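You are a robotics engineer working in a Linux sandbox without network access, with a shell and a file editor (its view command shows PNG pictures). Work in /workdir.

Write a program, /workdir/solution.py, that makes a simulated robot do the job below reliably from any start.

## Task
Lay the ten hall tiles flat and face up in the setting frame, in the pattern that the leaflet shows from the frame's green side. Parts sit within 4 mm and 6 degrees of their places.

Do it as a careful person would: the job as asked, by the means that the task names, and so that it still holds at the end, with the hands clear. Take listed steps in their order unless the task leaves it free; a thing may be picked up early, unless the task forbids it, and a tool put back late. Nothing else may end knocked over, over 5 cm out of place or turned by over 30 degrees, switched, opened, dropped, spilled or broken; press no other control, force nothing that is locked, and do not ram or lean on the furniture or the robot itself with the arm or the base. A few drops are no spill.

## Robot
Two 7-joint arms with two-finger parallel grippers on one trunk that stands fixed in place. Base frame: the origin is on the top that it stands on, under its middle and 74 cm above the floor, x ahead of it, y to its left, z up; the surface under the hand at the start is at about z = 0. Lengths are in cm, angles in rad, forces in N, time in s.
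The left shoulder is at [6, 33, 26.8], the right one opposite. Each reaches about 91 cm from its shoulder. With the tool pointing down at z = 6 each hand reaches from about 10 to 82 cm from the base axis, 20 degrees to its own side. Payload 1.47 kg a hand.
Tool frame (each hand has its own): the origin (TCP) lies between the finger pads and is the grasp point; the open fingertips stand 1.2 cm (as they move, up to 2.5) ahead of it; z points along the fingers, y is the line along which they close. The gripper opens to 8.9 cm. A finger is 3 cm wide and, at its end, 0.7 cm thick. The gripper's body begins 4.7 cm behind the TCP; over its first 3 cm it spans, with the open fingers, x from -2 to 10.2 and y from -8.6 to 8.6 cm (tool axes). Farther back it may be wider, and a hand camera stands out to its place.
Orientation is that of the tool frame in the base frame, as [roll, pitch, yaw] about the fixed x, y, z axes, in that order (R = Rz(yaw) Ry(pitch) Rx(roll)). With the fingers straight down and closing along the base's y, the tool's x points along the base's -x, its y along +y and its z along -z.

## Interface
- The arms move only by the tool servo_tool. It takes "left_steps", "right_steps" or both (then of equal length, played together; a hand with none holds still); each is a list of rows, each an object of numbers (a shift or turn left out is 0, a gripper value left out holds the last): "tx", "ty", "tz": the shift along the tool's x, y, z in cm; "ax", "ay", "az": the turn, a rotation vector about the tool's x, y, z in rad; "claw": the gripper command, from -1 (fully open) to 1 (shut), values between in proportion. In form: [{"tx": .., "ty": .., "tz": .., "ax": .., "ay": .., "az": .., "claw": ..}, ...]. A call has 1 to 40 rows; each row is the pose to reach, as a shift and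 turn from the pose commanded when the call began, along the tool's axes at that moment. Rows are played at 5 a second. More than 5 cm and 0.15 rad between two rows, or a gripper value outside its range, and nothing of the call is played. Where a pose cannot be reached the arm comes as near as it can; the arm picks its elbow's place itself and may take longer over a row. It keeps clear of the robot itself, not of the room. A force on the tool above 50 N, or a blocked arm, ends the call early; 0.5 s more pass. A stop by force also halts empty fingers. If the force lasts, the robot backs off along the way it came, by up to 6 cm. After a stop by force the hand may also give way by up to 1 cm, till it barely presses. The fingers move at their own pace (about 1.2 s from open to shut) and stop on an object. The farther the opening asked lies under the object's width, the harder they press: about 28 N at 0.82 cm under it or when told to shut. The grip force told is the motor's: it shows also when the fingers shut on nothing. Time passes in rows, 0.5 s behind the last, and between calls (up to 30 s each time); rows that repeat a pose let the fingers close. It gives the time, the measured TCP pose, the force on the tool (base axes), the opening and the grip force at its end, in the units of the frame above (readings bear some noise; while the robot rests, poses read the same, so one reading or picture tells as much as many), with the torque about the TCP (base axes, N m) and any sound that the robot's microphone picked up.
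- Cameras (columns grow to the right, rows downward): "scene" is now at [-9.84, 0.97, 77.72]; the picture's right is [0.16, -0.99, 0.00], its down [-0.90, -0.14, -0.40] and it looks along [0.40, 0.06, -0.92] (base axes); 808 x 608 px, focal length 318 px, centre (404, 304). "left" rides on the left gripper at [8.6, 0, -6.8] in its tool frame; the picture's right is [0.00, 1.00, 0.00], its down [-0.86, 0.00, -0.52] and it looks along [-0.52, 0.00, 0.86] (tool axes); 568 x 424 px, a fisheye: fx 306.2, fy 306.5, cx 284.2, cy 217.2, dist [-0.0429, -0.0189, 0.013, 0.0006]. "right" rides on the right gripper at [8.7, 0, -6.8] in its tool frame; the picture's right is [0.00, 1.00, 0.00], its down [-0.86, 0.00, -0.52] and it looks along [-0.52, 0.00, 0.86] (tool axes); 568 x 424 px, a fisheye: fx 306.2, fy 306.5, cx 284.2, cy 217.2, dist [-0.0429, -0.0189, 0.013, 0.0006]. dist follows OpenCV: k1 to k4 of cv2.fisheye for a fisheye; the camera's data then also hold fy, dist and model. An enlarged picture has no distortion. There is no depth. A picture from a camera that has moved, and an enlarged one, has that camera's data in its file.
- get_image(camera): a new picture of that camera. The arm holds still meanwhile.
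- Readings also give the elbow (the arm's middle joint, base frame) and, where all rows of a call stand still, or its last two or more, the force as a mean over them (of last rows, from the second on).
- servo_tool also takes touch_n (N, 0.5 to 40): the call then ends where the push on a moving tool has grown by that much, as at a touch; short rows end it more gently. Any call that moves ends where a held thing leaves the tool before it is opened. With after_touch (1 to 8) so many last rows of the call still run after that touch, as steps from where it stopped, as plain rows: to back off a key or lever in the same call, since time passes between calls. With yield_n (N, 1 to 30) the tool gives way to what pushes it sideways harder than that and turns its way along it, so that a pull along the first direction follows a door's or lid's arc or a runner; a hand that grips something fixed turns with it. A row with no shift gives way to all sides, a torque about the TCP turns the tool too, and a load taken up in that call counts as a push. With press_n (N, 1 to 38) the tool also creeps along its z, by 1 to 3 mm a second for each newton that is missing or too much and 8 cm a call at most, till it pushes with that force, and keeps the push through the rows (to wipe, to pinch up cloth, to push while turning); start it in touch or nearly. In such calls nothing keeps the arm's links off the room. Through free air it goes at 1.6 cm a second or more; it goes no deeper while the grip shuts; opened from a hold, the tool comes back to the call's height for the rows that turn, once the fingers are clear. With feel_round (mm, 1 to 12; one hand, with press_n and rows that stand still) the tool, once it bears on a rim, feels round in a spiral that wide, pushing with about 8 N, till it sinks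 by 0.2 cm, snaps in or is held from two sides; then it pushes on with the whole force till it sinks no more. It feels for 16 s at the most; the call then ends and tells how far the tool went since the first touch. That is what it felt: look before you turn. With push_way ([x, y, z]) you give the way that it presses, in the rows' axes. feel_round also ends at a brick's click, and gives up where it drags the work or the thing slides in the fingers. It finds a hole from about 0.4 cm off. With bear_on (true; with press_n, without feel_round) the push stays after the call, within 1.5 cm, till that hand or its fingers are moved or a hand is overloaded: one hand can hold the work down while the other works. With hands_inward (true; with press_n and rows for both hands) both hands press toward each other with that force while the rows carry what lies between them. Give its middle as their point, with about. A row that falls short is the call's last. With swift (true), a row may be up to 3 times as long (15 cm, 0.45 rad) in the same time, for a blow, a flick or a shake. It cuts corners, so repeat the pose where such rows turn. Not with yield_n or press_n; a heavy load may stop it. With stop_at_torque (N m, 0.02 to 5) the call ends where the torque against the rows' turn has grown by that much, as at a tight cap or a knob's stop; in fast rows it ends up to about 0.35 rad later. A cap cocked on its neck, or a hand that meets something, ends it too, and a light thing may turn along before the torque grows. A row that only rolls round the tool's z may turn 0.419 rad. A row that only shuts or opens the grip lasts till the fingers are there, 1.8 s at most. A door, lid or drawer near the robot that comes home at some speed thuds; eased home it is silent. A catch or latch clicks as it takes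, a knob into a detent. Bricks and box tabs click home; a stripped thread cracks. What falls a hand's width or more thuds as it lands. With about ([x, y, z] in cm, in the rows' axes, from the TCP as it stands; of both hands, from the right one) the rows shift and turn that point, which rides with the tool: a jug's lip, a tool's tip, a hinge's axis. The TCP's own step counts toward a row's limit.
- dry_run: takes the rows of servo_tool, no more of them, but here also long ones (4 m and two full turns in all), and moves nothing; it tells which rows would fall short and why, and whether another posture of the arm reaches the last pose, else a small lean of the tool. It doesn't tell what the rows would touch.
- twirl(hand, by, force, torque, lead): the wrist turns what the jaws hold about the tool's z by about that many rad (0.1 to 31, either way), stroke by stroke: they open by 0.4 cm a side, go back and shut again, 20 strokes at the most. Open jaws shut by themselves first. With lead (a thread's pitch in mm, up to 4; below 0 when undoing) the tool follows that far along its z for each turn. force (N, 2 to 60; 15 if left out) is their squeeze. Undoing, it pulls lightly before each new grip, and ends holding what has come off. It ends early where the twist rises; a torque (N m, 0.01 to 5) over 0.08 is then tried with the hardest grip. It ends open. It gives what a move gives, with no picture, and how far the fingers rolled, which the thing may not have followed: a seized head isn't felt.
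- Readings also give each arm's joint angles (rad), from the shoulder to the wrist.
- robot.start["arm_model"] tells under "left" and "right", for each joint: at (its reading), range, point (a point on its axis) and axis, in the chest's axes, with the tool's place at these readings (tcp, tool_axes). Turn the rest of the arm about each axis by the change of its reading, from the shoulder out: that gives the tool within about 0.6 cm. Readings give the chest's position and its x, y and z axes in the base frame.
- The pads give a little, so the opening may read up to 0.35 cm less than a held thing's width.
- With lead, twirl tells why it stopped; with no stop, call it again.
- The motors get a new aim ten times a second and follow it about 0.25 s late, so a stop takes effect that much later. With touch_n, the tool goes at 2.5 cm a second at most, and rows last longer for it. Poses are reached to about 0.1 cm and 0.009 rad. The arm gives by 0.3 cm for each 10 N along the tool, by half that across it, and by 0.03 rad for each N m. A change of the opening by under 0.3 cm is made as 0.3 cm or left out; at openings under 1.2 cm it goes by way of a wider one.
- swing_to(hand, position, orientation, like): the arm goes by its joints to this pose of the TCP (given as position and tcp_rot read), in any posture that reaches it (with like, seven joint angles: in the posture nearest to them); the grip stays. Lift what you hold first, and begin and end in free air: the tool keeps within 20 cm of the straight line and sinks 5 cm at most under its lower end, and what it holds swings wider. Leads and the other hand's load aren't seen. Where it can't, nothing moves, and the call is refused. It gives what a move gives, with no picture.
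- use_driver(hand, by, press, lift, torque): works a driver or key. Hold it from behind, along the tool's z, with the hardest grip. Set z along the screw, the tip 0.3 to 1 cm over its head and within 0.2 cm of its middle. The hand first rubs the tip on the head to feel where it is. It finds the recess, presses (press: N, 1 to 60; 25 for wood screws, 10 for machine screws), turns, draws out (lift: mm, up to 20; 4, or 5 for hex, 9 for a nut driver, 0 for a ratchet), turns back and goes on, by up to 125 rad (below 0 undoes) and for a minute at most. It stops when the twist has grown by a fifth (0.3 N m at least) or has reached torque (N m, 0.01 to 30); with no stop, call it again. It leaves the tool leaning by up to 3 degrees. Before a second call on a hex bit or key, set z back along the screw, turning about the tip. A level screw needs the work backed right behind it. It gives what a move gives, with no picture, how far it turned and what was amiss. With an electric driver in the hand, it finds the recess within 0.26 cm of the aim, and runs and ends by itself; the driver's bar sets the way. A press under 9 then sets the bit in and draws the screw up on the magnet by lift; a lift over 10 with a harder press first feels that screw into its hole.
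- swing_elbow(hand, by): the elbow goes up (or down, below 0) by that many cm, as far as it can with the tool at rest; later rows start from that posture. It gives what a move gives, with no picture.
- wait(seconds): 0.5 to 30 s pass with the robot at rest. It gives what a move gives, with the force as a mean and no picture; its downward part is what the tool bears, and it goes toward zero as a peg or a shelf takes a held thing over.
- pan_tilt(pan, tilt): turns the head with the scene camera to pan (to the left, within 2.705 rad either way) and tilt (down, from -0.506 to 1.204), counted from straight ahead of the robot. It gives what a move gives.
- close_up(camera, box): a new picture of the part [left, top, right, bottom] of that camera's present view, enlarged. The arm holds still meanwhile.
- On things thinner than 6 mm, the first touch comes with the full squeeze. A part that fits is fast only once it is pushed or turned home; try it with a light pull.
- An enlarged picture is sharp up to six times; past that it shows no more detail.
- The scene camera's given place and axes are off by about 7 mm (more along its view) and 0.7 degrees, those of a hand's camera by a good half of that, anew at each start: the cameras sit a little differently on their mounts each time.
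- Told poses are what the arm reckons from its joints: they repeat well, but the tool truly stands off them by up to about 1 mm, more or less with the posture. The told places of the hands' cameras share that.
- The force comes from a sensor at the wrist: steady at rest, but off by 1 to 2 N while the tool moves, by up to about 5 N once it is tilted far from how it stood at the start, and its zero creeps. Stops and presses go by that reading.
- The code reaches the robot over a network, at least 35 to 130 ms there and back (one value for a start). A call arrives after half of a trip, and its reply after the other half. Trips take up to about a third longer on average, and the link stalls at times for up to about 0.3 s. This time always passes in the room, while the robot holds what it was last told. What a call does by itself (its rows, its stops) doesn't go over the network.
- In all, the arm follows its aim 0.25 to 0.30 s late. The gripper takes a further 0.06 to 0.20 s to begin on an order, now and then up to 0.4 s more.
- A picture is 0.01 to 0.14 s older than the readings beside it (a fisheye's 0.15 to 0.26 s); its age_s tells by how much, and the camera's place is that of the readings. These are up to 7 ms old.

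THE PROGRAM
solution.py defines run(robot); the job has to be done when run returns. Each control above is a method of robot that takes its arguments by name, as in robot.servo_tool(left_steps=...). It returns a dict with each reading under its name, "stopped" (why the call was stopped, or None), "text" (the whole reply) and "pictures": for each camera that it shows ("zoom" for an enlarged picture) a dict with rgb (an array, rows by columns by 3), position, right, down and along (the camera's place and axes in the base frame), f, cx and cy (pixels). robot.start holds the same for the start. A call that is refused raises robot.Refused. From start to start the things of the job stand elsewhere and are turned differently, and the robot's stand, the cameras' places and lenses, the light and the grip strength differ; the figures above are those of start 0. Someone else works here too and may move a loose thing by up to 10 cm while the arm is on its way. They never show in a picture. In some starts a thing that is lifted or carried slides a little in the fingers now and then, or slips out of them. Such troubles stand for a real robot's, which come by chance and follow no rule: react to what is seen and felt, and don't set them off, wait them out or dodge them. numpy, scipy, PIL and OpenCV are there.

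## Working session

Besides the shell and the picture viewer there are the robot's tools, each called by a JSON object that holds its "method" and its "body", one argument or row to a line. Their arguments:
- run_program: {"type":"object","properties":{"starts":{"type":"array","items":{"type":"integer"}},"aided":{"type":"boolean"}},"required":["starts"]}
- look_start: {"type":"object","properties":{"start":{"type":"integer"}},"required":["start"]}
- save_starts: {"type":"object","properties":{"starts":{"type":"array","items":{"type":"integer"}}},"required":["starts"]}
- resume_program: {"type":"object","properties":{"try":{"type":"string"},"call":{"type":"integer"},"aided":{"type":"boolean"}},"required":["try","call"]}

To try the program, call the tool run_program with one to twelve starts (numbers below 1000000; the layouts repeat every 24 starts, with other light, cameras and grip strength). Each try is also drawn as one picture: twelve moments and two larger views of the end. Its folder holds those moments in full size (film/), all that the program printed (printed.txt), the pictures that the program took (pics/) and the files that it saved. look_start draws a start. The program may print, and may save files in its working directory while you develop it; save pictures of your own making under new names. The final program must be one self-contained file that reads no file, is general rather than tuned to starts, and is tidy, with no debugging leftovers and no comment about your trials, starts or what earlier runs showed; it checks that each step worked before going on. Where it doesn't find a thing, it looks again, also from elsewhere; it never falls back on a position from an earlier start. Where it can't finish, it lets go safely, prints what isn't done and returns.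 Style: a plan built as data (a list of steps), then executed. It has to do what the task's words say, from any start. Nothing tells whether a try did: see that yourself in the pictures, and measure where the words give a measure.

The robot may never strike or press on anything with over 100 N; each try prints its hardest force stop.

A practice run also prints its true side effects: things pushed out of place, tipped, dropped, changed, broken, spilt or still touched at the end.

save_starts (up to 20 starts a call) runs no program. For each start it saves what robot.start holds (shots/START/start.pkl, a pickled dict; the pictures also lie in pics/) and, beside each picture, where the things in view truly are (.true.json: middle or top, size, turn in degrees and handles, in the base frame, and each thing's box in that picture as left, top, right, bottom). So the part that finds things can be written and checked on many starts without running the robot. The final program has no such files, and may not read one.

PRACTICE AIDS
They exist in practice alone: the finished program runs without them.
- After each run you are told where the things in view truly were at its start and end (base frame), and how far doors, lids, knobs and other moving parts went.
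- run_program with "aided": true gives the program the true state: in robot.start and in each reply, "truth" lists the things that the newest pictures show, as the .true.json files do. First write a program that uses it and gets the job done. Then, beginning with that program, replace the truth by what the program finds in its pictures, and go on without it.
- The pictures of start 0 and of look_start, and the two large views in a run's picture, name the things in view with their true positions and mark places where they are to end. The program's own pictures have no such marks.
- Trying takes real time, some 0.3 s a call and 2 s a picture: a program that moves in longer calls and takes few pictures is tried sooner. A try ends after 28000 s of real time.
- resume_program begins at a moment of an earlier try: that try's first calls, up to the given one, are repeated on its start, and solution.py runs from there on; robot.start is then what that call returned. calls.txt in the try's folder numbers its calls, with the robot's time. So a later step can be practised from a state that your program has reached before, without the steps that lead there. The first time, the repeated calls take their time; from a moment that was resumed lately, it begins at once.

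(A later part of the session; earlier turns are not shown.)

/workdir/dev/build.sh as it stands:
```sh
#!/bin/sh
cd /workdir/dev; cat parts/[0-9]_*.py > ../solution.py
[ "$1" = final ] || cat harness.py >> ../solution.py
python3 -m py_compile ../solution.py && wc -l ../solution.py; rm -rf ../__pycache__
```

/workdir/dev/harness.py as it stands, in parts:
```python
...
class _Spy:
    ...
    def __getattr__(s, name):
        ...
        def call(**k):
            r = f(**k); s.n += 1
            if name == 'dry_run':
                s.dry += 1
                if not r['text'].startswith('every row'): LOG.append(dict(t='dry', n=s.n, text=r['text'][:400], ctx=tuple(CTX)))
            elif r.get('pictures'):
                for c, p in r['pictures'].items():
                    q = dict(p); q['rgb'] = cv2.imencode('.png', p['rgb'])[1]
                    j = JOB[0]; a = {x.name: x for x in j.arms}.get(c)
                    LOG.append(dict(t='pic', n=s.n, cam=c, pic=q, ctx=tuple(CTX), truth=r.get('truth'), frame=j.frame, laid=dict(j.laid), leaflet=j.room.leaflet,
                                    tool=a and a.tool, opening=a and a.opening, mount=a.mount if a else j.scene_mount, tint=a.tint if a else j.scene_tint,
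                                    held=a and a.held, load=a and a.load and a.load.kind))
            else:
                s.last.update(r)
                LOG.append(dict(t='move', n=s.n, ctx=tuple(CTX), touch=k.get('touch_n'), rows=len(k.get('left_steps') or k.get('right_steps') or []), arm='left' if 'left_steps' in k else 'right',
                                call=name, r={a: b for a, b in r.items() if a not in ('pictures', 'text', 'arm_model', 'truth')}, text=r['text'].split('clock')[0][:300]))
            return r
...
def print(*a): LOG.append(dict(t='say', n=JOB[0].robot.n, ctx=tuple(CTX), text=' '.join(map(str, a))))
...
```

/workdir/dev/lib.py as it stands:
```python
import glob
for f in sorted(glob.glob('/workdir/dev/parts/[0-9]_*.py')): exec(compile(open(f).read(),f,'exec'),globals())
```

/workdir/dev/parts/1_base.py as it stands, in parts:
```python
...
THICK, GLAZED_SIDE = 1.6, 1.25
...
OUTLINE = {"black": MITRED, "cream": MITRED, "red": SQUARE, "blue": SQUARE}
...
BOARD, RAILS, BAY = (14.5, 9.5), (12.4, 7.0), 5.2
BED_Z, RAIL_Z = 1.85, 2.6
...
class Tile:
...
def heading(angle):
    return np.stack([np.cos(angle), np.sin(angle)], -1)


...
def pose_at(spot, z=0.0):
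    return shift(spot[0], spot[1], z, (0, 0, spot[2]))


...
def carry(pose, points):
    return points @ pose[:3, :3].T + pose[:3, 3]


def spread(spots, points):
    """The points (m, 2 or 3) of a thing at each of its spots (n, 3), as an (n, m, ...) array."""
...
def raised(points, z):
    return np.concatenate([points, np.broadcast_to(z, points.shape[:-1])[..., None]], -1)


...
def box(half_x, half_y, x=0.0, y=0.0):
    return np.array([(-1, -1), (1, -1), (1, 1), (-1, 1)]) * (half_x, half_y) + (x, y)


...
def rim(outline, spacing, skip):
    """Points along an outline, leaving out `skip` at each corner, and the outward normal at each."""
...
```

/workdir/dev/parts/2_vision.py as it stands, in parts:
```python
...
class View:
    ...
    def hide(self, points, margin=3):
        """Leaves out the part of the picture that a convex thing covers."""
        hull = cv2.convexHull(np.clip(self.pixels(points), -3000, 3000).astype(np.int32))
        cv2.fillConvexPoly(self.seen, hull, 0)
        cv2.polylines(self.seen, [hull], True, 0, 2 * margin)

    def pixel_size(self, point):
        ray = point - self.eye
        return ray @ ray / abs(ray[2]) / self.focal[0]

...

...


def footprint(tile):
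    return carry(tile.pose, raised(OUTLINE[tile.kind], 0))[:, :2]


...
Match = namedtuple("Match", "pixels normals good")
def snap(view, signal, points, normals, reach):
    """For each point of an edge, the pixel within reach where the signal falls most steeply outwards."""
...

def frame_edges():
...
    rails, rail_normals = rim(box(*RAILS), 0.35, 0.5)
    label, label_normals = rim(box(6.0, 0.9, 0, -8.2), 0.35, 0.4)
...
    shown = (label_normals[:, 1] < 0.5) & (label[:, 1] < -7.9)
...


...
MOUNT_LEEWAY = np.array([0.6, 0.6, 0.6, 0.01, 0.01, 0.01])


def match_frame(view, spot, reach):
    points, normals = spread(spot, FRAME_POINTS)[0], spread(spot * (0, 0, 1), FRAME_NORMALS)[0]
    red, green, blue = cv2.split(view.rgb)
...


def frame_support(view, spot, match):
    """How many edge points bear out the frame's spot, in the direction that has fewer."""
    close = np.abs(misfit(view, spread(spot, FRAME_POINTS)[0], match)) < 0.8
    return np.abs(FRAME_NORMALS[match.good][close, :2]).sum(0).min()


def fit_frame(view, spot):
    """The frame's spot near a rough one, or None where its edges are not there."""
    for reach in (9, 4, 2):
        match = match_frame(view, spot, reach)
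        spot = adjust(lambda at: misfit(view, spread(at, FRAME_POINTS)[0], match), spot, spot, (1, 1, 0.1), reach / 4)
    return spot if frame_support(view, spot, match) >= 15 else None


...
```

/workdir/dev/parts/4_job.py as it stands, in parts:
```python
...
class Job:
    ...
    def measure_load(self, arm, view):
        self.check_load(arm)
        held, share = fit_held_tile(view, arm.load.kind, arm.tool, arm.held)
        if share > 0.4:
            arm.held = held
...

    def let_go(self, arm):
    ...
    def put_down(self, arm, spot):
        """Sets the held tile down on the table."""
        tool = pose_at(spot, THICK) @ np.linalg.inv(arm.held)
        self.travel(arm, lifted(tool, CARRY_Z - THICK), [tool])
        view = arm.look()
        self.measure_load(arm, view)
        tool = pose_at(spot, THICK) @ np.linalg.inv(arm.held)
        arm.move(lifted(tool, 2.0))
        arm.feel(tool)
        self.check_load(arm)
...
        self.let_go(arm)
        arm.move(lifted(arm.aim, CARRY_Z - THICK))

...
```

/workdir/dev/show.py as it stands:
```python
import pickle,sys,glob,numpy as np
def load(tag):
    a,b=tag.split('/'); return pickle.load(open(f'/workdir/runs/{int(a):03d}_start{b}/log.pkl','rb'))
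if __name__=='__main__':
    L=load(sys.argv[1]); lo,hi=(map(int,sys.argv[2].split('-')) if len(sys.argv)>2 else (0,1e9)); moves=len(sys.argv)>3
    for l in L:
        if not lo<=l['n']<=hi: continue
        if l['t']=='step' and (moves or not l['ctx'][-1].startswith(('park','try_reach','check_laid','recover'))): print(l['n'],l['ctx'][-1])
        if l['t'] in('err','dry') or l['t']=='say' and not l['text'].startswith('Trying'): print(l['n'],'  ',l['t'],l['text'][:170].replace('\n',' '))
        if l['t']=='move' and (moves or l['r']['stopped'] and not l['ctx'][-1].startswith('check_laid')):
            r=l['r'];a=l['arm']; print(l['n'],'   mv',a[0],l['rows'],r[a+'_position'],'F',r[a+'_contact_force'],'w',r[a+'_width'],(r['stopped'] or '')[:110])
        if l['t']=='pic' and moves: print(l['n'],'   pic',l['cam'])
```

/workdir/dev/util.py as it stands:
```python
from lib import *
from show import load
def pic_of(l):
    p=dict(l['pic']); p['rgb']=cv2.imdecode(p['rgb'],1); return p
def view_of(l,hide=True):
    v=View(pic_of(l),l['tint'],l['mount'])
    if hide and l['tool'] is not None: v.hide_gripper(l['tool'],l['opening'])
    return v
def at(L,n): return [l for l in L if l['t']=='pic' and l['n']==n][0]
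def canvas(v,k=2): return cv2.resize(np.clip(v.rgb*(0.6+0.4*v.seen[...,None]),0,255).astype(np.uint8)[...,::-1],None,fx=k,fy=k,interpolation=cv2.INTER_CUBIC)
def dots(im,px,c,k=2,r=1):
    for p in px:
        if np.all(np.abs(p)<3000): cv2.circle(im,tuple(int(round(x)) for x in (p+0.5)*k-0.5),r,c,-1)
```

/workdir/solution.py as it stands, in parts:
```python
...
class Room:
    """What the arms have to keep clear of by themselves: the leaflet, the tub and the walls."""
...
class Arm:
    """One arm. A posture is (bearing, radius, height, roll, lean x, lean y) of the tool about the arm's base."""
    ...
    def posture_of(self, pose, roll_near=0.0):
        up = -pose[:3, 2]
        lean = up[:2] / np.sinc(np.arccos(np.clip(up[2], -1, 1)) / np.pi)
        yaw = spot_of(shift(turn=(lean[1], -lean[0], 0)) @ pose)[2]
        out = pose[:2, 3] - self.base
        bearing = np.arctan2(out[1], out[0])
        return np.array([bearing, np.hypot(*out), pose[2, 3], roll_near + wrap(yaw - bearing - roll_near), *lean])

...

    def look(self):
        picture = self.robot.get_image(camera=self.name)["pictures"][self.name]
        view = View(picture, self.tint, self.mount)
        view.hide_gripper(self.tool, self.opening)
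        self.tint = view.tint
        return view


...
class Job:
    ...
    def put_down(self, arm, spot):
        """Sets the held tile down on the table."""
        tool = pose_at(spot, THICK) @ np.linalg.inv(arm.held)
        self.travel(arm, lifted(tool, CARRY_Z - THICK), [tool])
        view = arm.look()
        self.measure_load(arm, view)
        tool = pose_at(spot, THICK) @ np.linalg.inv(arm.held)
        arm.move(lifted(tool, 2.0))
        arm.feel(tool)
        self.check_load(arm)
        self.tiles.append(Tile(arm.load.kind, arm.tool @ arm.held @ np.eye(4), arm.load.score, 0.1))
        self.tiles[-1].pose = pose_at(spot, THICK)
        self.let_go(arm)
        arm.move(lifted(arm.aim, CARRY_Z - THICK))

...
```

```bash
cd /workdir/dev; python3 - <<'E'
import re
p='parts/2_vision.py'; s=open(p).read()
a=s.index('def frame_edges():'); b=s.index('def frame_support')
s=s[:a]+'''def frame_edges():
    """Points on the edges of the rails, the label and the brass strip, their normals, and the part of each."""
    rails, rail_normals = rim(box(*RAILS), 0.35, 0.5)
    label, label_normals = rim(box(6.0, 0.9, 0, -8.2), 0.35, 0.4)
    strip, strip_normals = rim(box(0.2, BAY), 0.25, 0.4)
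    shown = (label_normals[:, 1] < 0.5) & (label[:, 1] < -7.9)
    points = [raised(rails, RAIL_Z), raised(label[shown], BED_Z), raised(strip, RAIL_Z)]
    normals = raised(np.vstack([rail_normals, label_normals[shown], strip_normals]), 0)
    return np.vstack(points), normals, np.repeat(range(3), [len(part) for part in points])


FRAME_POINTS, FRAME_NORMALS, FRAME_PARTS = frame_edges()
MOUNT_LEEWAY = np.array([0.6, 0.6, 0.6, 0.01, 0.01, 0.01])


def match_frame(view, spot, reach):
    points, normals = spread(spot, FRAME_POINTS)[0], spread(spot * (0, 0, 1), FRAME_NORMALS)[0]
    red, green, blue = cv2.split(view.rgb)
    matches = [snap(view, signal, points, normals, reach) for signal in (red, green - red, green - blue)]
    pixels, across, good = (np.array(field)[FRAME_PARTS, np.arange(len(points))] for field in zip(*matches))
    to_eye = view.eye - points
    steep = to_eye[:, 2] > 0.5 * np.linalg.norm(to_eye[:, :2], axis=1)
    clear = (FRAME_PARTS < 2) | (((to_eye * normals).sum(1) < 0) & (view.pixel_size(points[-1]) < 0.12))
    return Match(pixels, across, good & steep & clear)


'''+s[b:]
open(p,'w').write(s)
p='parts/3_motion.py'; s=open(p).read()
s=s.replace('''    def look(self):
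        picture =''','''    def settle(self):
        self.readings.update(self.robot.wait(seconds=0.5))

    def look(self):
        self.settle()
        picture =''')
open(p,'w').write(s)
p='parts/4_job.py'; s=open(p).read()
s=s.replace('''        if share > 0.4:
            arm.held = held
''','''        if share > 0.4:
            arm.held = held
        view.hide(corners_of(arm.load.kind, arm.tool @ arm.held))
''')
s=s.replace('''        self.tiles.append(Tile(arm.load.kind, arm.tool @ arm.held @ np.eye(4), arm.load.score, 0.1))
        self.tiles[-1].pose = pose_at(spot, THICK)
''','''        self.tiles.append(Tile(arm.load.kind, pose_at(spot, THICK), arm.load.score, 0.1))
''')
open(p,'w').write(s)
p='parts/2_vision.py'; s=open(p).read()
s=s.replace('''def footprint(tile):''','''def corners_of(kind, pose):
    return carry(pose, np.vstack([raised(OUTLINE[kind], z) for z in (0, -THICK)]))


def footprint(tile):''')
open(p,'w').write(s)
p='harness.py'; s=open(p).read()
s=s.replace("r={a: b for a, b in r.items() if a not in ('pictures', 'text', 'arm_model', 'truth')}","call=name, r={a: b for a, b in r.items() if a not in ('pictures', 'text', 'arm_model', 'truth')}")
open(p,'w').write(s)
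E
cat > t14.py <<'E'
from util import *
L=load('11/4')
for l in L:
    if l['t']=='pic' and l['ctx'] and l['ctx'][-1].startswith(('set_in','check')) and l['n']<230:
        v=view_of(l)
        if l['load']: v.hide(corners_of(l['load'],l['tool']@l['held']))
        f=fit_frame(v,l['frame']+(0.1,-0.1,0))
        print(l['n'],None if f is None else (f.round(3),frame_support(v,f,match_frame(v,f,2))))
E
python3 t14.py; ./build.sh
```

```text
48 (array([33.08 ,  5.264, -1.533]), np.float64(76.0))
54 (array([33.118,  5.285, -1.533]), np.float64(71.0))
69 (array([33.017,  5.33 , -1.526]), np.float64(44.0))
87 (array([33.03 ,  5.334, -1.531]), np.float64(49.0))
105 (array([33.11 ,  5.327, -1.533]), np.float64(50.0))
123 (array([33.006,  5.325, -1.535]), np.float64(52.0))
141 (array([33.051,  5.286, -1.53 ]), np.float64(60.0))
147 (array([33.035,  5.322, -1.532]), np.float64(69.0))
162 (array([33.044,  5.262, -1.533]), np.float64(79.0))
169 (array([33.061,  5.292, -1.529]), np.float64(91.0))
184 (array([33.081,  5.154, -1.532]), np.float64(53.0))
190 (array([33.075,  5.254, -1.531]), np.float64(91.0))
205 (array([32.998,  5.39 , -1.532]), np.float64(52.0))
223 (array([33.012,  5.4  , -1.529]), np.float64(46.0))
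1447 ../solution.py
```

```bash
cd /workdir; tail -3 solution.py | cut -c1-120; ls runs | tail -3
```

```text
    LOG.append(dict(t='end', n=spy.n, ctx=(), frame=j.frame, laid=j.laid, pattern=j.pattern))
    pickle.dump(LOG, open('log.pkl', 'wb'))
    _print('laid', len(j.laid), 'dry', spy.dry, 'cpu %.0f' % (time.process_time() - t0), 'setbacks', sum(l['t'] == 'err'
010_start22
010_start23
011_start4
```

{"method": "run_program", "body": {
  "starts": [0,1,2,4,5,6,7,8,10,13,14,15],
  "aided": true
}}

```text
start 0: the program ran to its end; ended at 999 s after 896 calls; force stops 0; side effects: none; picture: runs/012_start0/film.png
truly, at the start (base frame, cm): tile setting frame middle [33.8, 0.6, 1.3], turned -89.0 degrees; red flower tile middle [41.4, -28.7, 0.8], turned -85.0 degrees; black mitred tile middle [13.2, 7.5, 0.8], turned -152.0 degrees; black mitred tile middle [21.2, -35.3, 0.8], turned 54.0 degrees; cream mitred tile middle [32.6, -20.1, 0.8], turned 150.0 degrees; cream mitred tile middle [31.0, 43.2, 0.8], turned 141.0 degrees; blue flower tile middle [19.6, 45.9, 0.8], turned -165.0 degrees; cream mitred tile middle [8.6, 24.3, 0.8], turned 173.0 degrees; cream mitred tile middle [14.2, -4.8, 0.8], turned 154.0 degrees; black mitred tile middle [36.0, 24.3, 0.8], turned 32.0 degrees; black mitred tile middle [13.7, -21.2, 0.8], turned 132.0 degrees; hall tile leaflet middle [62.0, -2.2, 13.3], turned -95.0 degrees; tile sealer tub middle [66.0, 57.0, 3.8], turned -76.0 degrees
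truly, at the end (base frame, cm): tile setting frame middle [33.8, 0.6, 1.3], turned -89.0 degrees; red flower tile middle [33.9, 6.2, 2.7], turned 1.0 degrees; black mitred tile middle [33.7, 9.9, 2.7], turned -179.0 degrees; black mitred tile middle [34.0, -8.6, 2.7], turned 0.0 degrees; cream mitred tile middle [34.1, 2.3, 2.7], turned -2.0 degrees; cream mitred tile middle [34.0, -0.9, 2.7], turned -179.0 degrees; blue flower tile middle [34.0, -4.8, 2.7], turned 90.0 degrees; cream mitred tile middle [37.8, -4.7, 2.7], turned 91.0 degrees; cream mitred tile middle [29.8, 6.2, 2.7], turned -89.0 degrees; black mitred tile middle [37.6, 6.3, 2.7], turned 91.0 degrees; black mitred tile middle [29.9, -4.7, 2.7], turned -89.0 degrees
laid 10 dry 161 cpu 28 setbacks 27 []

start 1: the program ran to its end; ended at 725 s after 609 calls; force stops 0; side effects: none; picture: runs/012_start1/film.png
truly, at the start (base frame, cm): tile setting frame middle [34.4, 21.6, 1.3], turned -6.0 degrees; red flower tile middle [19.7, 1.5, 0.8], turned -98.0 degrees; black mitred tile middle [26.0, 50.8, 0.8], turned -117.0 degrees; black mitred tile middle [23.5, -20.8, 0.8], turned 178.0 degrees; cream mitred tile middle [47.2, -0.2, 0.8], turned 84.0 degrees; cream mitred tile middle [19.3, 62.3, 0.8], turned 17.0 degrees; blue flower tile middle [32.6, 62.1, 0.8], turned 108.0 degrees; cream mitred tile middle [55.9, 59.6, 0.8], turned -115.0 degrees; cream mitred tile middle [36.7, 3.5, 0.8], turned 179.0 degrees; black mitred tile middle [38.7, 43.9, 0.8], turned -121.0 degrees; black mitred tile middle [31.9, -4.5, 0.8], turned -179.0 degrees; hall tile leaflet middle [64.8, 24.3, 13.3], turned -100.0 degrees
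truly, at the end (base frame, cm): tile setting frame middle [34.4, 21.6, 1.3], turned -6.0 degrees; red flower tile middle [28.9, 22.3, 2.7], turned 175.0 degrees; black mitred tile middle [29.4, 26.1, 2.7], turned 174.0 degrees; black mitred tile middle [39.6, 17.1, 2.7], turned -7.0 degrees; cream mitred tile middle [32.7, 21.8, 2.7], turned 83.0 degrees; cream mitred tile middle [35.9, 21.4, 2.7], turned -97.0 degrees; blue flower tile middle [39.7, 21.0, 2.7], turned 84.0 degrees; cream mitred tile middle [40.1, 24.9, 2.7], turned 174.0 degrees; cream mitred tile middle [28.5, 18.5, 2.7], turned -6.0 degrees; black mitred tile middle [25.1, 22.7, 2.7], turned -96.0 degrees; black mitred tile middle [43.7, 20.6, 2.7], turned 84.0 degrees
laid 10 dry 66 cpu 17 setbacks 7 []

start 2: the program ran to its end; ended at 197 s after 172 calls; force stops 0; side effects: none; picture: runs/012_start2/film.png
truly, at the start (base frame, cm): tile setting frame middle [35.9, -9.8, 1.3], turned -89.0 degrees; red flower tile middle [32.5, -41.8, 0.8], turned -39.0 degrees; black mitred tile middle [22.0, 34.0, 0.8], turned 174.0 degrees; black mitred tile middle [29.0, -49.9, 0.8], turned 20.0 degrees; cream mitred tile middle [18.5, -16.4, 0.8], turned 169.0 degrees; cream mitred tile middle [30.6, 25.9, 0.8], turned 6.0 degrees; blue flower tile middle [7.3, 10.5, 0.8], turned -170.0 degrees; cream mitred tile middle [19.6, 6.0, 0.8], turned -117.0 degrees; cream mitred tile middle [23.2, -32.4, 0.8], turned 110.0 degrees; black mitred tile middle [33.4, 11.2, 0.8], turned -26.0 degrees; black mitred tile middle [45.6, -42.4, 0.8], turned 132.0 degrees; hall tile leaflet middle [60.1, -9.7, 13.3], turned -88.0 degrees
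truly, at the end (base frame, cm): tile setting frame middle [35.9, -9.8, 1.3], turned -89.0 degrees; red flower tile middle [32.2, -41.8, 0.8], turned -44.0 degrees; black mitred tile middle [22.0, 34.0, 0.8], turned 174.0 degrees; black mitred tile middle [39.7, -4.1, 2.7], turned 91.0 degrees; cream mitred tile middle [18.5, -16.4, 0.8], turned 169.0 degrees; cream mitred tile middle [30.6, 25.9, 0.8], turned 6.0 degrees; blue flower tile middle [7.3, 10.5, 0.8], turned -170.0 degrees; cream mitred tile middle [19.6, 6.0, 0.8], turned -117.0 degrees; cream mitred tile middle [23.2, -32.4, 0.8], turned 110.0 degrees; black mitred tile middle [35.8, -0.5, 2.7], turned -179.0 degrees; black mitred tile middle [45.6, -42.4, 0.8], turned 132.0 degrees; hall tile leaflet middle [60.1, -9.7, 13.3], turned -88.0 degrees
laid 2 dry 35 cpu 13 setbacks 5 ['Stopped: dropped']

start 4: the program ran to its end; ended at 980 s after 900 calls; force stops 1, the hardest at 50 N; side effects: none; picture: runs/012_start4/film.png
truly, at the start (base frame, cm): tile setting frame middle [33.1, 5.3, 1.3], turned -88.0 degrees; red flower tile middle [20.1, -19.0, 0.8], turned -99.0 degrees; black mitred tile middle [13.8, 6.4, 0.8], turned 63.0 degrees; black mitred tile middle [41.3, -16.5, 0.8], turned 153.0 degrees; cream mitred tile middle [44.3, -33.5, 0.8], turned 0.0 degrees; cream mitred tile middle [45.2, 32.3, 0.8], turned -106.0 degrees; blue flower tile middle [14.9, 20.8, 0.8], turned 58.0 degrees; cream mitred tile middle [19.8, 38.1, 0.8], turned 83.0 degrees; cream mitred tile middle [26.6, -35.3, 0.8], turned 56.0 degrees; black mitred tile middle [13.6, -9.9, 0.8], turned 152.0 degrees; black mitred tile middle [41.3, -45.0, 0.8], turned 36.0 degrees; hall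 tile leaflet middle [59.9, -8.9, 13.3], turned -86.0 degrees
truly, at the end (base frame, cm): tile setting frame middle [33.1, 5.3, 1.3], turned -88.0 degrees; red flower tile middle [33.0, 10.8, 2.7], turned 91.0 degrees; black mitred tile middle [36.8, 11.1, 2.7], turned 92.0 degrees; black mitred tile middle [32.6, 14.6, 2.7], turned -178.0 degrees; cream mitred tile middle [33.2, 3.7, 2.7], turned -178.0 degrees; cream mitred tile middle [29.2, 10.5, 2.7], turned -87.0 degrees; blue flower tile middle [33.3, -0.1, 2.7], turned -89.0 degrees; cream mitred tile middle [37.2, 0.0, 2.7], turned 92.0 degrees; cream mitred tile middle [33.2, 6.9, 2.7], turned 2.0 degrees; black mitred tile middle [29.4, -0.5, 2.7], turned -89.0 degrees; black mitred tile middle [33.7, -4.0, 2.7], turned 1.0 degrees
laid 10 dry 192 cpu 29 setbacks 28 []

start 5: the program ran to its end; ended at 299 s after 352 calls; force stops 0; side effects: none; picture: runs/012_start5/film.png
truly, at the start (base frame, cm): tile setting frame middle [29.4, 20.9, 1.3], turned -98.0 degrees; red flower tile middle [29.5, 0.7, 0.8], turned -179.0 degrees; black mitred tile middle [44.3, 23.9, 0.8], turned 90.0 degrees; black mitred tile middle [39.4, -4.6, 0.8], turned -63.0 degrees; cream mitred tile middle [24.4, -25.9, 0.8], turned 4.0 degrees; cream mitred tile middle [48.9, 41.7, 0.8], turned 7.0 degrees; blue flower tile middle [27.2, 48.7, 0.8], turned -99.0 degrees; cream mitred tile middle [20.7, 68.9, 0.8], turned -56.0 degrees; cream mitred tile middle [50.5, -16.0, 0.8], turned 39.0 degrees; black mitred tile middle [12.6, 44.9, 0.8], turned -125.0 degrees; black mitred tile middle [14.7, -5.3, 0.8], turned -15.0 degrees; hall tile leaflet middle [60.1, 14.7, 13.3], turned -99.0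 degrees
truly, at the end (base frame, cm): tile setting frame middle [29.4, 20.9, 1.3], turned -98.0 degrees; red flower tile middle [30.4, 26.4, 2.7], turned -99.0 degrees; black mitred tile middle [30.8, 30.2, 2.7], turned 172.0 degrees; black mitred tile middle [34.1, 26.0, 2.7], turned 82.0 degrees; cream mitred tile middle [29.8, 22.5, 2.7], turned -7.0 degrees; cream mitred tile middle [48.0, 41.6, 0.8], turned 6.0 degrees; blue flower tile middle [27.2, 48.7, 0.8], turned -99.0 degrees; cream mitred tile middle [26.5, 26.7, 2.7], turned -98.0 degrees; cream mitred tile middle [50.5, -16.0, 0.8], turned 39.0 degrees; black mitred tile middle [12.6, 44.9, 0.8], turned -125.0 degrees; black mitred tile middle [14.7, -5.3, 0.8], turned -15.0 degrees; hall tile leaflet middle [60.1, 14.7, 13.3], turned -99.0 degrees; tile sealer tub middle [66.0, 77.0, 3.8], turned -76.0 degrees
laid 5 dry 129 cpu 13 setbacks 26 ['Stopped: the step lay keeps failing']

start 6: the program ran to its end; ended at 510 s after 409 calls; force stops 0; side effects: none; picture: runs/012_start6/film.png
truly, at the start (base frame, cm): tile setting frame middle [35.4, -10.2, 1.3], turned -95.0 degrees; red flower tile middle [12.7, -13.0, 0.8], turned -105.0 degrees; black mitred tile middle [22.8, 30.7, 0.8], turned -159.0 degrees; black mitred tile middle [36.2, -53.1, 0.8], turned 51.0 degrees; cream mitred tile middle [21.8, -35.3, 0.8], turned 106.0 degrees; cream mitred tile middle [37.2, 11.4, 0.8], turned 130.0 degrees; blue flower tile middle [38.4, 25.2, 0.8], turned 41.0 degrees; cream mitred tile middle [15.0, 0.2, 0.8], turned -23.0 degrees; cream mitred tile middle [52.9, -44.2, 0.8], turned 151.0 degrees; black mitred tile middle [13.1, 15.3, 0.8], turned 148.0 degrees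; black mitred tile middle [44.1, -33.2, 0.8], turned -73.0 degrees; hall tile leaflet middle [59.9, -5.3, 13.3], turned -90.0 degrees
truly, at the end (base frame, cm): tile setting frame middle [35.4, -10.2, 1.3], turned -95.0 degrees; red flower tile middle [36.0, -4.7, 2.7], turned 85.0 degrees; black mitred tile middle [34.3, -19.3, 2.7], turned -5.0 degrees; black mitred tile middle [39.8, -4.9, 2.7], turned 85.0 degrees; cream mitred tile middle [38.7, -16.0, 2.7], turned 85.0 degrees; cream mitred tile middle [35.3, -11.7, 2.7], turned 174.0 degrees; blue flower tile middle [34.9, -15.4, 2.7], turned -6.0 degrees; cream mitred tile middle [35.7, -8.5, 2.7], turned -6.0 degrees; cream mitred tile middle [32.1, -4.4, 2.7], turned -96.0 degrees; black mitred tile middle [31.1, -14.9, 2.7], turned -95.0 degrees; black mitred tile middle [36.2, -0.9, 2.7], turned 175.0 degrees
laid 10 dry 61 cpu 17 setbacks 4 []

start 7: the program ran to its end; ended at 316 s after 261 calls; force stops 0; side effects: hall edge5 is still touched; picture: runs/012_start7/film.png
truly, at the start (base frame, cm): tile setting frame middle [26.1, -3.3, 1.3], turned 1.0 degrees; red flower tile middle [56.0, -31.1, 0.8], turned -105.0 degrees; black mitred tile middle [40.5, 13.1, 0.8], turned 170.0 degrees; black mitred tile middle [15.9, -44.1, 0.8], turned 123.0 degrees; cream mitred tile middle [42.0, -19.6, 0.8], turned -132.0 degrees; cream mitred tile middle [13.9, 15.2, 0.8], turned 57.0 degrees; blue flower tile middle [28.0, 30.5, 0.8], turned -62.0 degrees; cream mitred tile middle [46.0, 39.1, 0.8], turned 96.0 degrees; cream mitred tile middle [7.5, -20.2, 0.8], turned -66.0 degrees; black mitred tile middle [37.1, 44.9, 0.8], turned 30.0 degrees; black mitred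 tile middle [39.9, -36.8, 0.8], turned -167.0 degrees; hall tile leaflet middle [59.9, 9.8, 13.3], turned -91.0 degrees
truly, at the end (base frame, cm): tile setting frame middle [26.1, -3.3, 1.3], turned 1.0 degrees; red flower tile middle [20.6, -3.3, 2.7], turned -179.0 degrees; black mitred tile middle [20.6, 0.5, 2.7], turned -178.0 degrees; black mitred tile middle [15.9, -44.1, 0.8], turned 123.0 degrees; cream mitred tile middle [24.5, -3.2, 2.7], turned 92.0 degrees; cream mitred tile middle [20.8, -7.1, 2.7], turned 1.0 degrees; blue flower tile middle [28.0, 30.5, 0.8], turned -62.0 degrees; cream mitred tile middle [27.6, -3.1, 2.7], turned -89.0 degrees; cream mitred tile middle [12.5, -20.4, 4.3], turned -63.0 degrees; black mitred tile middle [37.1, 44.9, 0.8], turned 30.0 degrees; black mitred tile middle [16.8, -3.4, 2.7], turned -88.0 degrees
the above exception, another exception occurred:

Traceback (most recent call last):
  File "solution.py", line 1442, in run
    try: _run(spy)
         ~~~~^^^^^
  File "solution.py", line 1383, in run
    job.recover()
    ~~~~~~~~~~~^^
  File "solution.py", line 1430, in g
    try: return f(self, *a, **k)
                ~^^^^^^^^^^^^^^^
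  File "solution.py", line 1357, in recover
    self.put_down(arm, spot_of(arm.load.pose))
    ~~~~~~~~~~~~~^^^^^^^^^^^^^^^^^^^^^^^^^^^^^
  File "solution.py", line 1430, in g
    try: return f(self, *a, **k)
                ~^^^^^^^^^^^^^^^
  File "solution.py", line 1222, in put_down
    self.travel(arm, lifted(tool, CARRY_Z - THICK), [tool])
    ~~~~~~~~~~~^^^^^^^^^^^^^^^^^^^^^^^^^^^^^^^^^^^^^^^^^^^^
  File "solution.py", line 898, in travel
    raise Setback(f"the {arm.name} arm has no way there")
<run_path>.Setback: the left arm has no way there

laid 6 dry 56 cpu 12 setbacks 6 []

start 8: the program ran to its end; ended at 552 s after 507 calls; force stops 0; side effects: none; picture: runs/012_start8/film.png
truly, at the start (base frame, cm): tile setting frame middle [34.4, -7.6, 1.3], turned 106.0 degrees; red flower tile middle [29.5, -29.0, 0.8], turned 76.0 degrees; black mitred tile middle [12.3, -0.5, 0.8], turned 133.0 degrees; black mitred tile middle [43.8, -45.2, 0.8], turned 52.0 degrees; cream mitred tile middle [19.9, -46.9, 0.8], turned -9.0 degrees; cream mitred tile middle [44.8, 23.7, 0.8], turned -22.0 degrees; blue flower tile middle [19.8, 33.1, 0.8], turned -72.0 degrees; cream mitred tile middle [18.5, 16.2, 0.8], turned 106.0 degrees; cream mitred tile middle [17.5, -26.9, 0.8], turned -86.0 degrees; black mitred tile middle [5.5, 17.9, 0.8], turned -11.0 degrees; black mitred tile middle [30.2, -45.0, 0.8], turned -56.0 degrees; hall tile leaflet middle [61.8, -8.6, 13.3], turned -95.0 degrees
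truly, at the end (base frame, cm): tile setting frame middle [34.4, -7.6, 1.3], turned 106.0 degrees; red flower tile middle [35.8, -12.9, 2.7], turned 106.0 degrees; black mitred tile middle [32.2, -14.0, 2.7], turned -74.0 degrees; black mitred tile middle [31.7, 1.2, 2.7], turned -162.0 degrees; cream mitred tile middle [34.0, -6.2, 2.7], turned 16.0 degrees; cream mitred tile middle [34.7, -9.2, 2.7], turned -164.0 degrees; blue flower tile middle [32.9, -2.6, 2.7], turned -163.0 degrees; cream mitred tile middle [39.7, -11.8, 2.7], turned 106.0 degrees; cream mitred tile middle [29.2, -3.7, 2.7], turned -73.0 degrees; black mitred tile middle [36.5, -1.3, 2.7], turned 106.0 degrees; black mitred tile middle [37.2, -16.5, 2.7], turned 16.0 degrees
laid 10 dry 157 cpu 27 setbacks 26 []

start 10: the program ran to its end; ended at 1040 s after 970 calls; force stops 0; side effects: none; picture: runs/012_start10/film.png
truly, at the start (base frame, cm): tile setting frame middle [32.6, 23.8, 1.3], turned -95.0 degrees; red flower tile middle [51.9, -6.5, 0.8], turned 60.0 degrees; black mitred tile middle [32.7, 66.3, 0.8], turned -79.0 degrees; black mitred tile middle [12.5, 6.8, 0.8], turned 66.0 degrees; cream mitred tile middle [45.7, 2.7, 0.8], turned 166.0 degrees; cream mitred tile middle [15.0, 62.6, 0.8], turned -20.0 degrees; blue flower tile middle [42.7, 62.5, 0.8], turned 165.0 degrees; cream mitred tile middle [23.5, 45.9, 0.8], turned -43.0 degrees; cream mitred tile middle [26.0, -13.4, 0.8], turned 92.0 degrees; black mitred tile middle [52.1, 28.6, 0.8], turned 102.0 degrees; black mitred tile middle [33.7, -19.7, 0.8], turned 67.0 degrees; hall tile leaflet middle [67.2, 26.2, 13.3], turned -93.0 degrees
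truly, at the end (base frame, cm): tile setting frame middle [32.7, 23.8, 1.3], turned -95.0 degrees; red flower tile middle [33.2, 29.3, 2.7], turned -94.0 degrees; black mitred tile middle [33.5, 33.1, 2.7], turned 175.0 degrees; black mitred tile middle [37.1, 29.1, 2.7], turned 85.0 degrees; cream mitred tile middle [29.3, 29.5, 2.7], turned -95.0 degrees; cream mitred tile middle [36.1, 18.3, 2.7], turned 85.0 degrees; blue flower tile middle [32.3, 18.6, 2.7], turned 84.0 degrees; cream mitred tile middle [33.0, 25.4, 2.7], turned -5.0 degrees; cream mitred tile middle [32.5, 22.4, 2.7], turned 175.0 degrees; black mitred tile middle [46.6, 23.6, 1.3], turned 4.0 degrees; black mitred tile middle [30.6, 14.9, 3.0], turned -7.0 degrees; hall tile leaflet middle [67.2, 26.2, 13.3], turned -93.0 degrees
laid 9 dry 137 cpu 28 setbacks 24 ['Stopped: the step lay keeps failing']

start 13: the program ran to its end; ended at 619 s after 533 calls; force stops 0; side effects: none; picture: runs/012_start13/film.png
truly, at the start (base frame, cm): tile setting frame middle [33.2, -9.7, 1.3], turned -102.0 degrees; red flower tile middle [28.5, -51.4, 0.8], turned -24.0 degrees; black mitred tile middle [11.2, 1.1, 0.8], turned 139.0 degrees; black mitred tile middle [56.8, -37.9, 0.8], turned -90.0 degrees; cream mitred tile middle [15.5, -18.8, 0.8], turned 83.0 degrees; cream mitred tile middle [31.0, 32.5, 0.8], turned 164.0 degrees; blue flower tile middle [28.6, 21.6, 0.8], turned 117.0 degrees; cream mitred tile middle [13.8, 18.6, 0.8], turned -167.0 degrees; cream mitred tile middle [7.8, -53.7, 0.8], turned -87.0 degrees; black mitred tile middle [18.0, 30.6, 0.8], turned 153.0 degrees; black mitred tile middle [23.6, -33.3, 0.8], turned -147.0 degrees;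 hall tile leaflet middle [59.2, -5.8, 13.3], turned -86.0 degrees
truly, at the end (base frame, cm): tile setting frame middle [33.2, -9.7, 1.3], turned -102.0 degrees; red flower tile middle [34.4, -4.3, 2.7], turned 77.0 degrees; black mitred tile middle [35.0, -0.6, 2.7], turned 168.0 degrees; black mitred tile middle [38.2, -4.9, 2.7], turned 78.0 degrees; cream mitred tile middle [36.0, -15.6, 2.7], turned 78.0 degrees; cream mitred tile middle [33.0, -11.2, 2.7], turned 168.0 degrees; blue flower tile middle [32.3, -14.9, 2.7], turned -102.0 degrees; cream mitred tile middle [30.6, -3.7, 2.7], turned -102.0 degrees; cream mitred tile middle [33.8, -8.2, 2.7], turned -12.0 degrees; black mitred tile middle [28.5, -14.0, 2.7], turned -102.0 degrees; black mitred tile middle [31.6, -18.7, 2.7], turned -12.0 degrees
laid 10 dry 87 cpu 16 setbacks 8 []

start 14: the program ran to its end; ended at 169 s after 126 calls; force stops 0; side effects: none; picture: runs/012_start14/film.png
truly, at the start (base frame, cm): tile setting frame middle [32.8, 14.2, 1.3], turned -88.0 degrees; red flower tile middle [44.3, -20.8, 0.8], turned -152.0 degrees; black mitred tile middle [31.3, 35.8, 0.8], turned 118.0 degrees; black mitred tile middle [43.2, -10.2, 0.8], turned -117.0 degrees; cream mitred tile middle [30.7, -8.6, 0.8], turned -95.0 degrees; cream mitred tile middle [21.7, 43.1, 0.8], turned -43.0 degrees; blue flower tile middle [48.7, 48.7, 0.8], turned -13.0 degrees; cream mitred tile middle [19.7, -16.0, 0.8], turned 43.0 degrees; black mitred tile middle [15.7, 26.9, 0.8], turned -117.0 degrees; black mitred tile middle [36.1, -33.0, 0.8], turned 44.0 degrees; hall tile leaflet middle [58.8, 8.6, 13.3], turned -87.0 degrees
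truly, at the end (base frame, cm): tile setting frame middle [32.8, 14.2, 1.3], turned -88.0 degrees; red flower tile middle [33.5, 3.9, 3.3], turned -124.0 degrees; black mitred tile middle [32.8, 23.6, 2.7], turned -178.0 degrees; black mitred tile middle [36.5, 19.7, 2.7], turned 92.0 degrees; cream mitred tile middle [30.7, -8.6, 0.8], turned -95.0 degrees; cream mitred tile middle [21.7, 43.1, 0.8], turned -43.0 degrees; blue flower tile middle [48.7, 48.7, 0.8], turned -13.0 degrees; cream mitred tile middle [19.7, -16.0, 0.8], turned 43.0 degrees; black mitred tile middle [15.7, 26.9, 0.8], turned -117.0 degrees; black mitred tile middle [36.1, -33.0, 0.8], turned 44.0 degrees; hall tile leaflet middle [58.8, 8.6, 13.3], turned -87.0 degrees
laid 2 dry 23 cpu 11 setbacks 3 ['Stopped: dropped']

start 15: the program ran to its end; ended at 100 s after 73 calls; force stops 0; side effects: none; picture: runs/012_start15/film.png
truly, at the start (base frame, cm): tile setting frame middle [32.1, -11.5, 1.3], turned 99.0 degrees; red flower tile middle [16.2, -21.5, 0.8], turned 176.0 degrees; black mitred tile middle [9.9, 10.6, 0.8], turned 87.0 degrees; black mitred tile middle [16.4, -42.0, 0.8], turned -117.0 degrees; cream mitred tile middle [36.1, -55.4, 0.8], turned -99.0 degrees; cream mitred tile middle [25.1, 31.3, 0.8], turned 50.0 degrees; blue flower tile middle [45.8, 23.4, 0.8], turned 80.0 degrees; cream mitred tile middle [18.0, 16.5, 0.8], turned -84.0 degrees; cream mitred tile middle [32.9, -36.4, 0.8], turned 77.0 degrees; black mitred tile middle [32.9, 11.7, 0.8], turned -1.0 degrees; black mitred tile middle [30.0, -52.7, 0.8], turned -88.0 degrees; hall tile leaflet middle [61.7, -0.6, 13.3], turned -94.0 degrees
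truly, at the end (base frame, cm): tile setting frame middle [32.1, -11.5, 1.3], turned 99.0 degrees; red flower tile middle [16.2, -21.5, 0.8], turned 176.0 degrees; black mitred tile middle [9.9, 10.6, 0.8], turned 87.0 degrees; black mitred tile middle [16.4, -42.0, 0.8], turned -117.0 degrees; cream mitred tile middle [36.1, -55.4, 0.8], turned -99.0 degrees; cream mitred tile middle [25.1, 31.3, 0.8], turned 50.0 degrees; blue flower tile middle [45.8, 23.4, 0.8], turned 80.0 degrees; cream mitred tile middle [18.0, 16.5, 0.8], turned -84.0 degrees; cream mitred tile middle [32.9, -36.4, 0.8], turned 77.0 degrees; black mitred tile middle [33.7, -20.6, 2.7], turned 10.0 degrees; black mitred tile middle [29.6, -52.6, 0.8], turned -84.0 degrees
laid 1 dry 11 cpu 10 setbacks 2 ['Stopped: dropped']
```

```bash
cd /workdir/dev; cat > errs.py <<'E'
import sys,glob,collections,re
from show import load
run=sys.argv[1]
for d in sorted(glob.glob(f'/workdir/runs/{int(run):03d}_start*'),key=lambda d:int(d.split('start')[1])):
    s=d.split('start')[1]
    if len(sys.argv)>2 and s not in sys.argv[2:]: continue
    try: L=load(f'{run}/{s}')
    except Exception as e: print(s,'no log'); continue
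    c=collections.OrderedDict()
    for l in L:
        if l['t']=='err': c.setdefault(l['ctx'][-1].split()[0]+': '+re.sub('(left|right|black|cream|red|blue) ','',l['text'])[4:48],[]).append(l['n'])
    print(s,'|',' | '.join(f'{k} {v[:4]}{"x%d"%len(v) if len(v)>4 else ""}' for k,v in c.items()))
E
python3 errs.py 12
```

```text
0 | try_reach: arm does not reach the middle slot of the ba [101] | try_reach: arm does not reach the near slot of the bay  [157, 397] | take: tile lies otherwise than it seemed [162] | take: arm has no way there [167, 194, 276, 281]x6 | drag: fingertips did not find the tile's face [323] | drag: arm has no way there [405] | set_in: arm fell short of its aim [433, 466, 496, 529]x15
1 | take: arm has no way there [120] | set_in: tile does not go into the near slot of the b [314, 363, 412, 461]x6
2 | set_in: arm has no way there [111, 132, 153] | take: arm fell short of its aim [170] | recover: ped [172]
4 | set_in: arm has no way there [51, 303, 380, 464] | take: arm has no way there [125, 158, 237, 245]x9 | try_reach: arm does not reach the slot of the bay that  [153, 241, 562] | take: tile is not where it was [281, 327] | put_down: arm has no way there [341] | set_in: arm fell short of its aim [615, 648, 683, 716]x8 | take: tile lies otherwise than it seemed [829]
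5 | set_in: tile does not go into the far slot of the ba [104] | take: arm has no way there [239] | try_reach: arm does not reach the slot of the bay that  [243] | set_in: arm has no way there [256] | park: arm has no way there [268, 272, 276, 280]x22
6 | set_in: tile does not go into the far slot of the ba [103] | take: tile lies otherwise than it seemed [328] | take: arm has no way there [363] | try_reach: arm does not reach the near slot of the bay  [367]
7 | set_in: arm has no way there [194] | drag: arm has no way there [230] | try_reach: arm does not reach the far slot of the bay t [243] | take: arm has no way there [248] | take: arm fell short of its aim [256] | put_down: arm has no way there [261]
8 | take: tile is not where it was [67] | try_reach: arm does not reach the far slot of the bay t [71] | take: arm has no way there [76, 129, 158, 317]x9 | try_reach: arm does not reach the slot of the bay that  [162] | drag: fingertips did not find the tile's face [283] | drag: arm has no way there [289, 293, 297, 301]x11 | take: arm fell short of its aim [323] | take: tile lies otherwise than it seemed [444]
10 | take: grip on the tile failed [105, 948, 968] | take: tile is not where it was [112] | set_in: arm has no way there [226, 326, 389] | take: arm has no way there [339, 360, 960] | set_in: tile does not go into the near slot of the b [476, 525, 574, 623]x10 | take: tile lies otherwise than it seemed [930, 935, 940, 955]
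13 | set_in: arm has no way there [51] | set_in: tile does not go into the far slot of the ba [125, 174] | try_reach: arm does not reach the far slot of the bay t [348] | try_reach: arm does not reach the slot of the bay that  [403] | take: arm has no way there [408, 449] | put_down: arm has no way there [420]
14 | take: tile is not where it was [91] | set_in: arm was stopped on its way [124] | recover: ped [126]
15 | take: arm fell short of its aim [71] | recover: ped [73]
```

```bash
cd /workdir/dev; python3 - <<'E'
from show import load
import collections,re
c=collections.Counter(); ex={}
for s in (0,1,2,4,5,6,7,8,10,13,14,15):
    for l in load(f'12/{s}'):
        if l['t']=='dry':
            k=re.sub(r'[-\d.]+','#',l['text'])[:260]; k=re.sub(r'(#, )+','#, ',k); c[k[:150]]+=1; ex[k[:150]]=(s,l['n'],l['text'])
for k,n in c.most_common(9): print(n,ex[k],'\n')
E
python3 show.py 12/2 163-175 m | cut -c1-260; python3 show.py 12/14 118-127 m| cut -c1-260; python3 show.py 12/15 66-75 m| cut -c1-260
```

```text
175 (13, 420, "left hand would fall short: row 13, 14, 15, 16 (row 13: the arm would meet the robot's body; short by 0.4 cm and 1.292 rad; another posture of the arm reaches the last pose)") 

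49 (13, 449, 'left hand would fall short: row 13, 14 (row 13: joint 7 at its end (1 is at the shoulder); short by 0.6 cm and 0.663 rad; another posture of the arm reaches the last pose)') 

31 (13, 246, "right hand would fall short: row 8, 9, 10, 11, 12, 13 (row 8: the arm would meet the robot's body; short by 3.2 cm and 0.14 rad; another posture of the arm reaches the last pose)") 

28 (8, 333, 'right hand would fall short: row 7, 8 (row 7: the arm would meet the other arm; short by 2.8 cm and 0.105 rad; no clear posture reaches the last pose from here; it does with the tool turned by [0.122, 0.227, 0.0] rad about the base axes)') 

26 (8, 361, 'right hand would fall short: row 1, 2, 3, 4, 5, 6 (row 1: the arm would meet the other arm; short by 2.1 cm and 0.105 rad; another posture of the arm reaches the last pose)') 

21 (10, 960, 'right hand would fall short: row 13, 14 (row 13: joint 7 at its end (1 is at the shoulder); short by 0.1 cm and 0.506 rad; another posture of the arm reaches the last pose)') 

18 (10, 389, 'left hand would fall short: row 13, 14, 15, 16 (row 13: joint 2, 7 at its end (1 is at the shoulder); short by 0.5 cm and 0.838 rad; another posture of the arm reaches the last pose)') 

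15 (8, 76, 'right hand would fall short: row 13, 14 (row 13: joint 2, 7 at its end (1 is at the shoulder); short by 0.3 cm and 0.995 rad; another posture of the arm reaches the last pose)') 

14 (8, 463, "left hand would fall short: row 4 (row 4: the arm would meet the robot's body; short by 3.9 cm and 0.0 rad; another posture of the arm reaches the last pose)") 

164    mv r 1 [32.32, -41.77, 8.4] F [0.2, 0.0, 0.0] w 7.44 
165    mv r 0 [32.32, -41.77, 8.4] F [0.2, -0.1, 0.2] w 7.44 
166    pic right
167    mv r 2 [32.24, -41.8, 5.35] F [0.2, -0.1, 0.4] w 7.44 
168    mv r 6 [32.25, -41.81, 3.38] F [0.1, 0.0, 0.1] w 7.44 
169    mv r 2 [32.25, -41.82, 3.38] F [-0.2, 0.0, 0.2] w 4.99 
170    mv r 3 [32.33, -41.8, 8.37] F [0.0, 0.0, 0.4] w 4.03 stopped in row 3 (right hand): the held thing left the tool; the commanded pose is now the measured one
170    err the right arm fell short of its aim
170 recover 
171    mv r 0 [32.33, -41.8, 8.37] F [0.1, 0.0, 0.2] w 4.03 
172    pic right
172    err dropped
172    say Stopped: dropped
118    pic right
119    mv r 2 [43.77, -28.87, 5.23] F [0.5, 0.0, -0.1] w 7.41 
120    mv r 5 [43.77, -28.89, 3.2] F [0.3, -0.2, 0.0] w 7.41 
121    mv r 2 [43.78, -28.89, 3.23] F [0.5, -0.5, 0.8] w 5.0 
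122    mv r 3 [43.74, -28.95, 8.23] F [0.6, 0.2, -1.2] w 5.0 
122 set_in left-middle r/180/0.0
124    mv r 17 [33.71, 8.62, 8.37] F [0.9, 0.2, -0.1] w 4.0 stopped in row 14 (right hand): the held thing left the tool; the commanded pose is now the measured one
124    err the right arm was stopped on its way
124 recover 
125    mv r 0 [33.7, 8.6, 8.35] F [0.8, 0.1, -0.4] w 4.0 
126    pic right
126    err dropped
126    say Stopped: dropped
66    mv r 0 [29.88, -52.71, 8.4] F [-0.1, 0.0, 0.0] w 4.91 
67    pic right
68    mv r 2 [29.76, -52.63, 5.31] F [0.0, 0.0, 0.0] w 4.91 
69    mv r 5 [29.82, -52.64, 3.43] F [0.1, 0.1, 0.0] w 4.91 
70    mv r 2 [29.8, -52.64, 3.42] F [-0.2, 0.2, 0.0] w 2.48 
71    mv r 3 [29.77, -52.59, 8.44] F [0.1, 0.3, 0.0] w 1.51 stopped in row 3 (right hand): the held thing left the tool; the commanded pose is now the measured one
71    err the right arm fell short of its aim
71 recover 
72    mv r 0 [29.79, -52.6, 8.44] F [0.0, 0.4, 0.0] w 1.51 
73    pic right
73    err dropped
73    say Stopped: dropped
```

```bash
cd /workdir/dev; python3 - <<'E'
from util import *
import pickle,glob
st=pickle.load(open('/workdir/shots/0/start.pkl','rb'))
np.set_printoptions(suppress=True,linewidth=170,precision=3)
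for k,v in st['arm_model']['left'].items(): print(k,np.array(v).round(3).tolist())
print(st['arm_model']['right']['range'], st['arm_model']['right']['axis'])
L=load('12/13')
rd=dict(st); arms={n:Arm(None,rd,n,Room()) for n in('left','right')}
k=0
for l in L:
    if l['t']=='move' and l['rows']>6 and l['touch'] is None:
        rd.update(l['r']); a=arms[l['arm']]; p=a.posture_of(a.tool,a.side*rd[a.name+'_joint angles'][6])
        out=heading(p[0]); lat=(np.array(rd[a.name+'_elbow'][:2])-a.base)@np.array([-out[1],out[0]])
        k+=1
        if k<45: print(l['n'],a.name[0],p[:4].round(2),np.array(rd[a.name+'_joint angles']).round(2),'lat %.0f'%lat,l['ctx'][-1][:12])
E
```

```text
at [1.426, -0.413, -1.037, 2.187, -0.38, 1.199, -2.57]
range [[-3.054, 3.054], [-2.025, 2.059], [-3.054, 3.054], [-0.052, 3.159], [-3.054, 3.054], [-1.658, 3.107], [-3.054, 3.054]]
point [[6.0, 33.0, 0.0], [6.0, 33.0, 0.0], [4.3, 44.64, 26.84], [9.12, 42.87, 27.91], [39.72, 26.6, 22.21], [39.72, 26.6, 22.21], [46.12, 22.49, 12.52]]
axis [[0.0, 0.0, -1.0], [0.99, 0.145, 0.0], [0.058, -0.397, -0.916], [0.39, 0.854, -0.346], [-0.784, 0.504, 0.362], [0.541, 0.841, 0.001], [-0.001, -0.0, 1.0]]Traceback (most recent call last):
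  File "<stdin>", line 5, in <module>
numpy._core._exceptions._UFuncOutputCastingError: Cannot cast ufunc 'multiply' output from dtype('float64') to dtype('bool') with casting rule 'same_kind'
```

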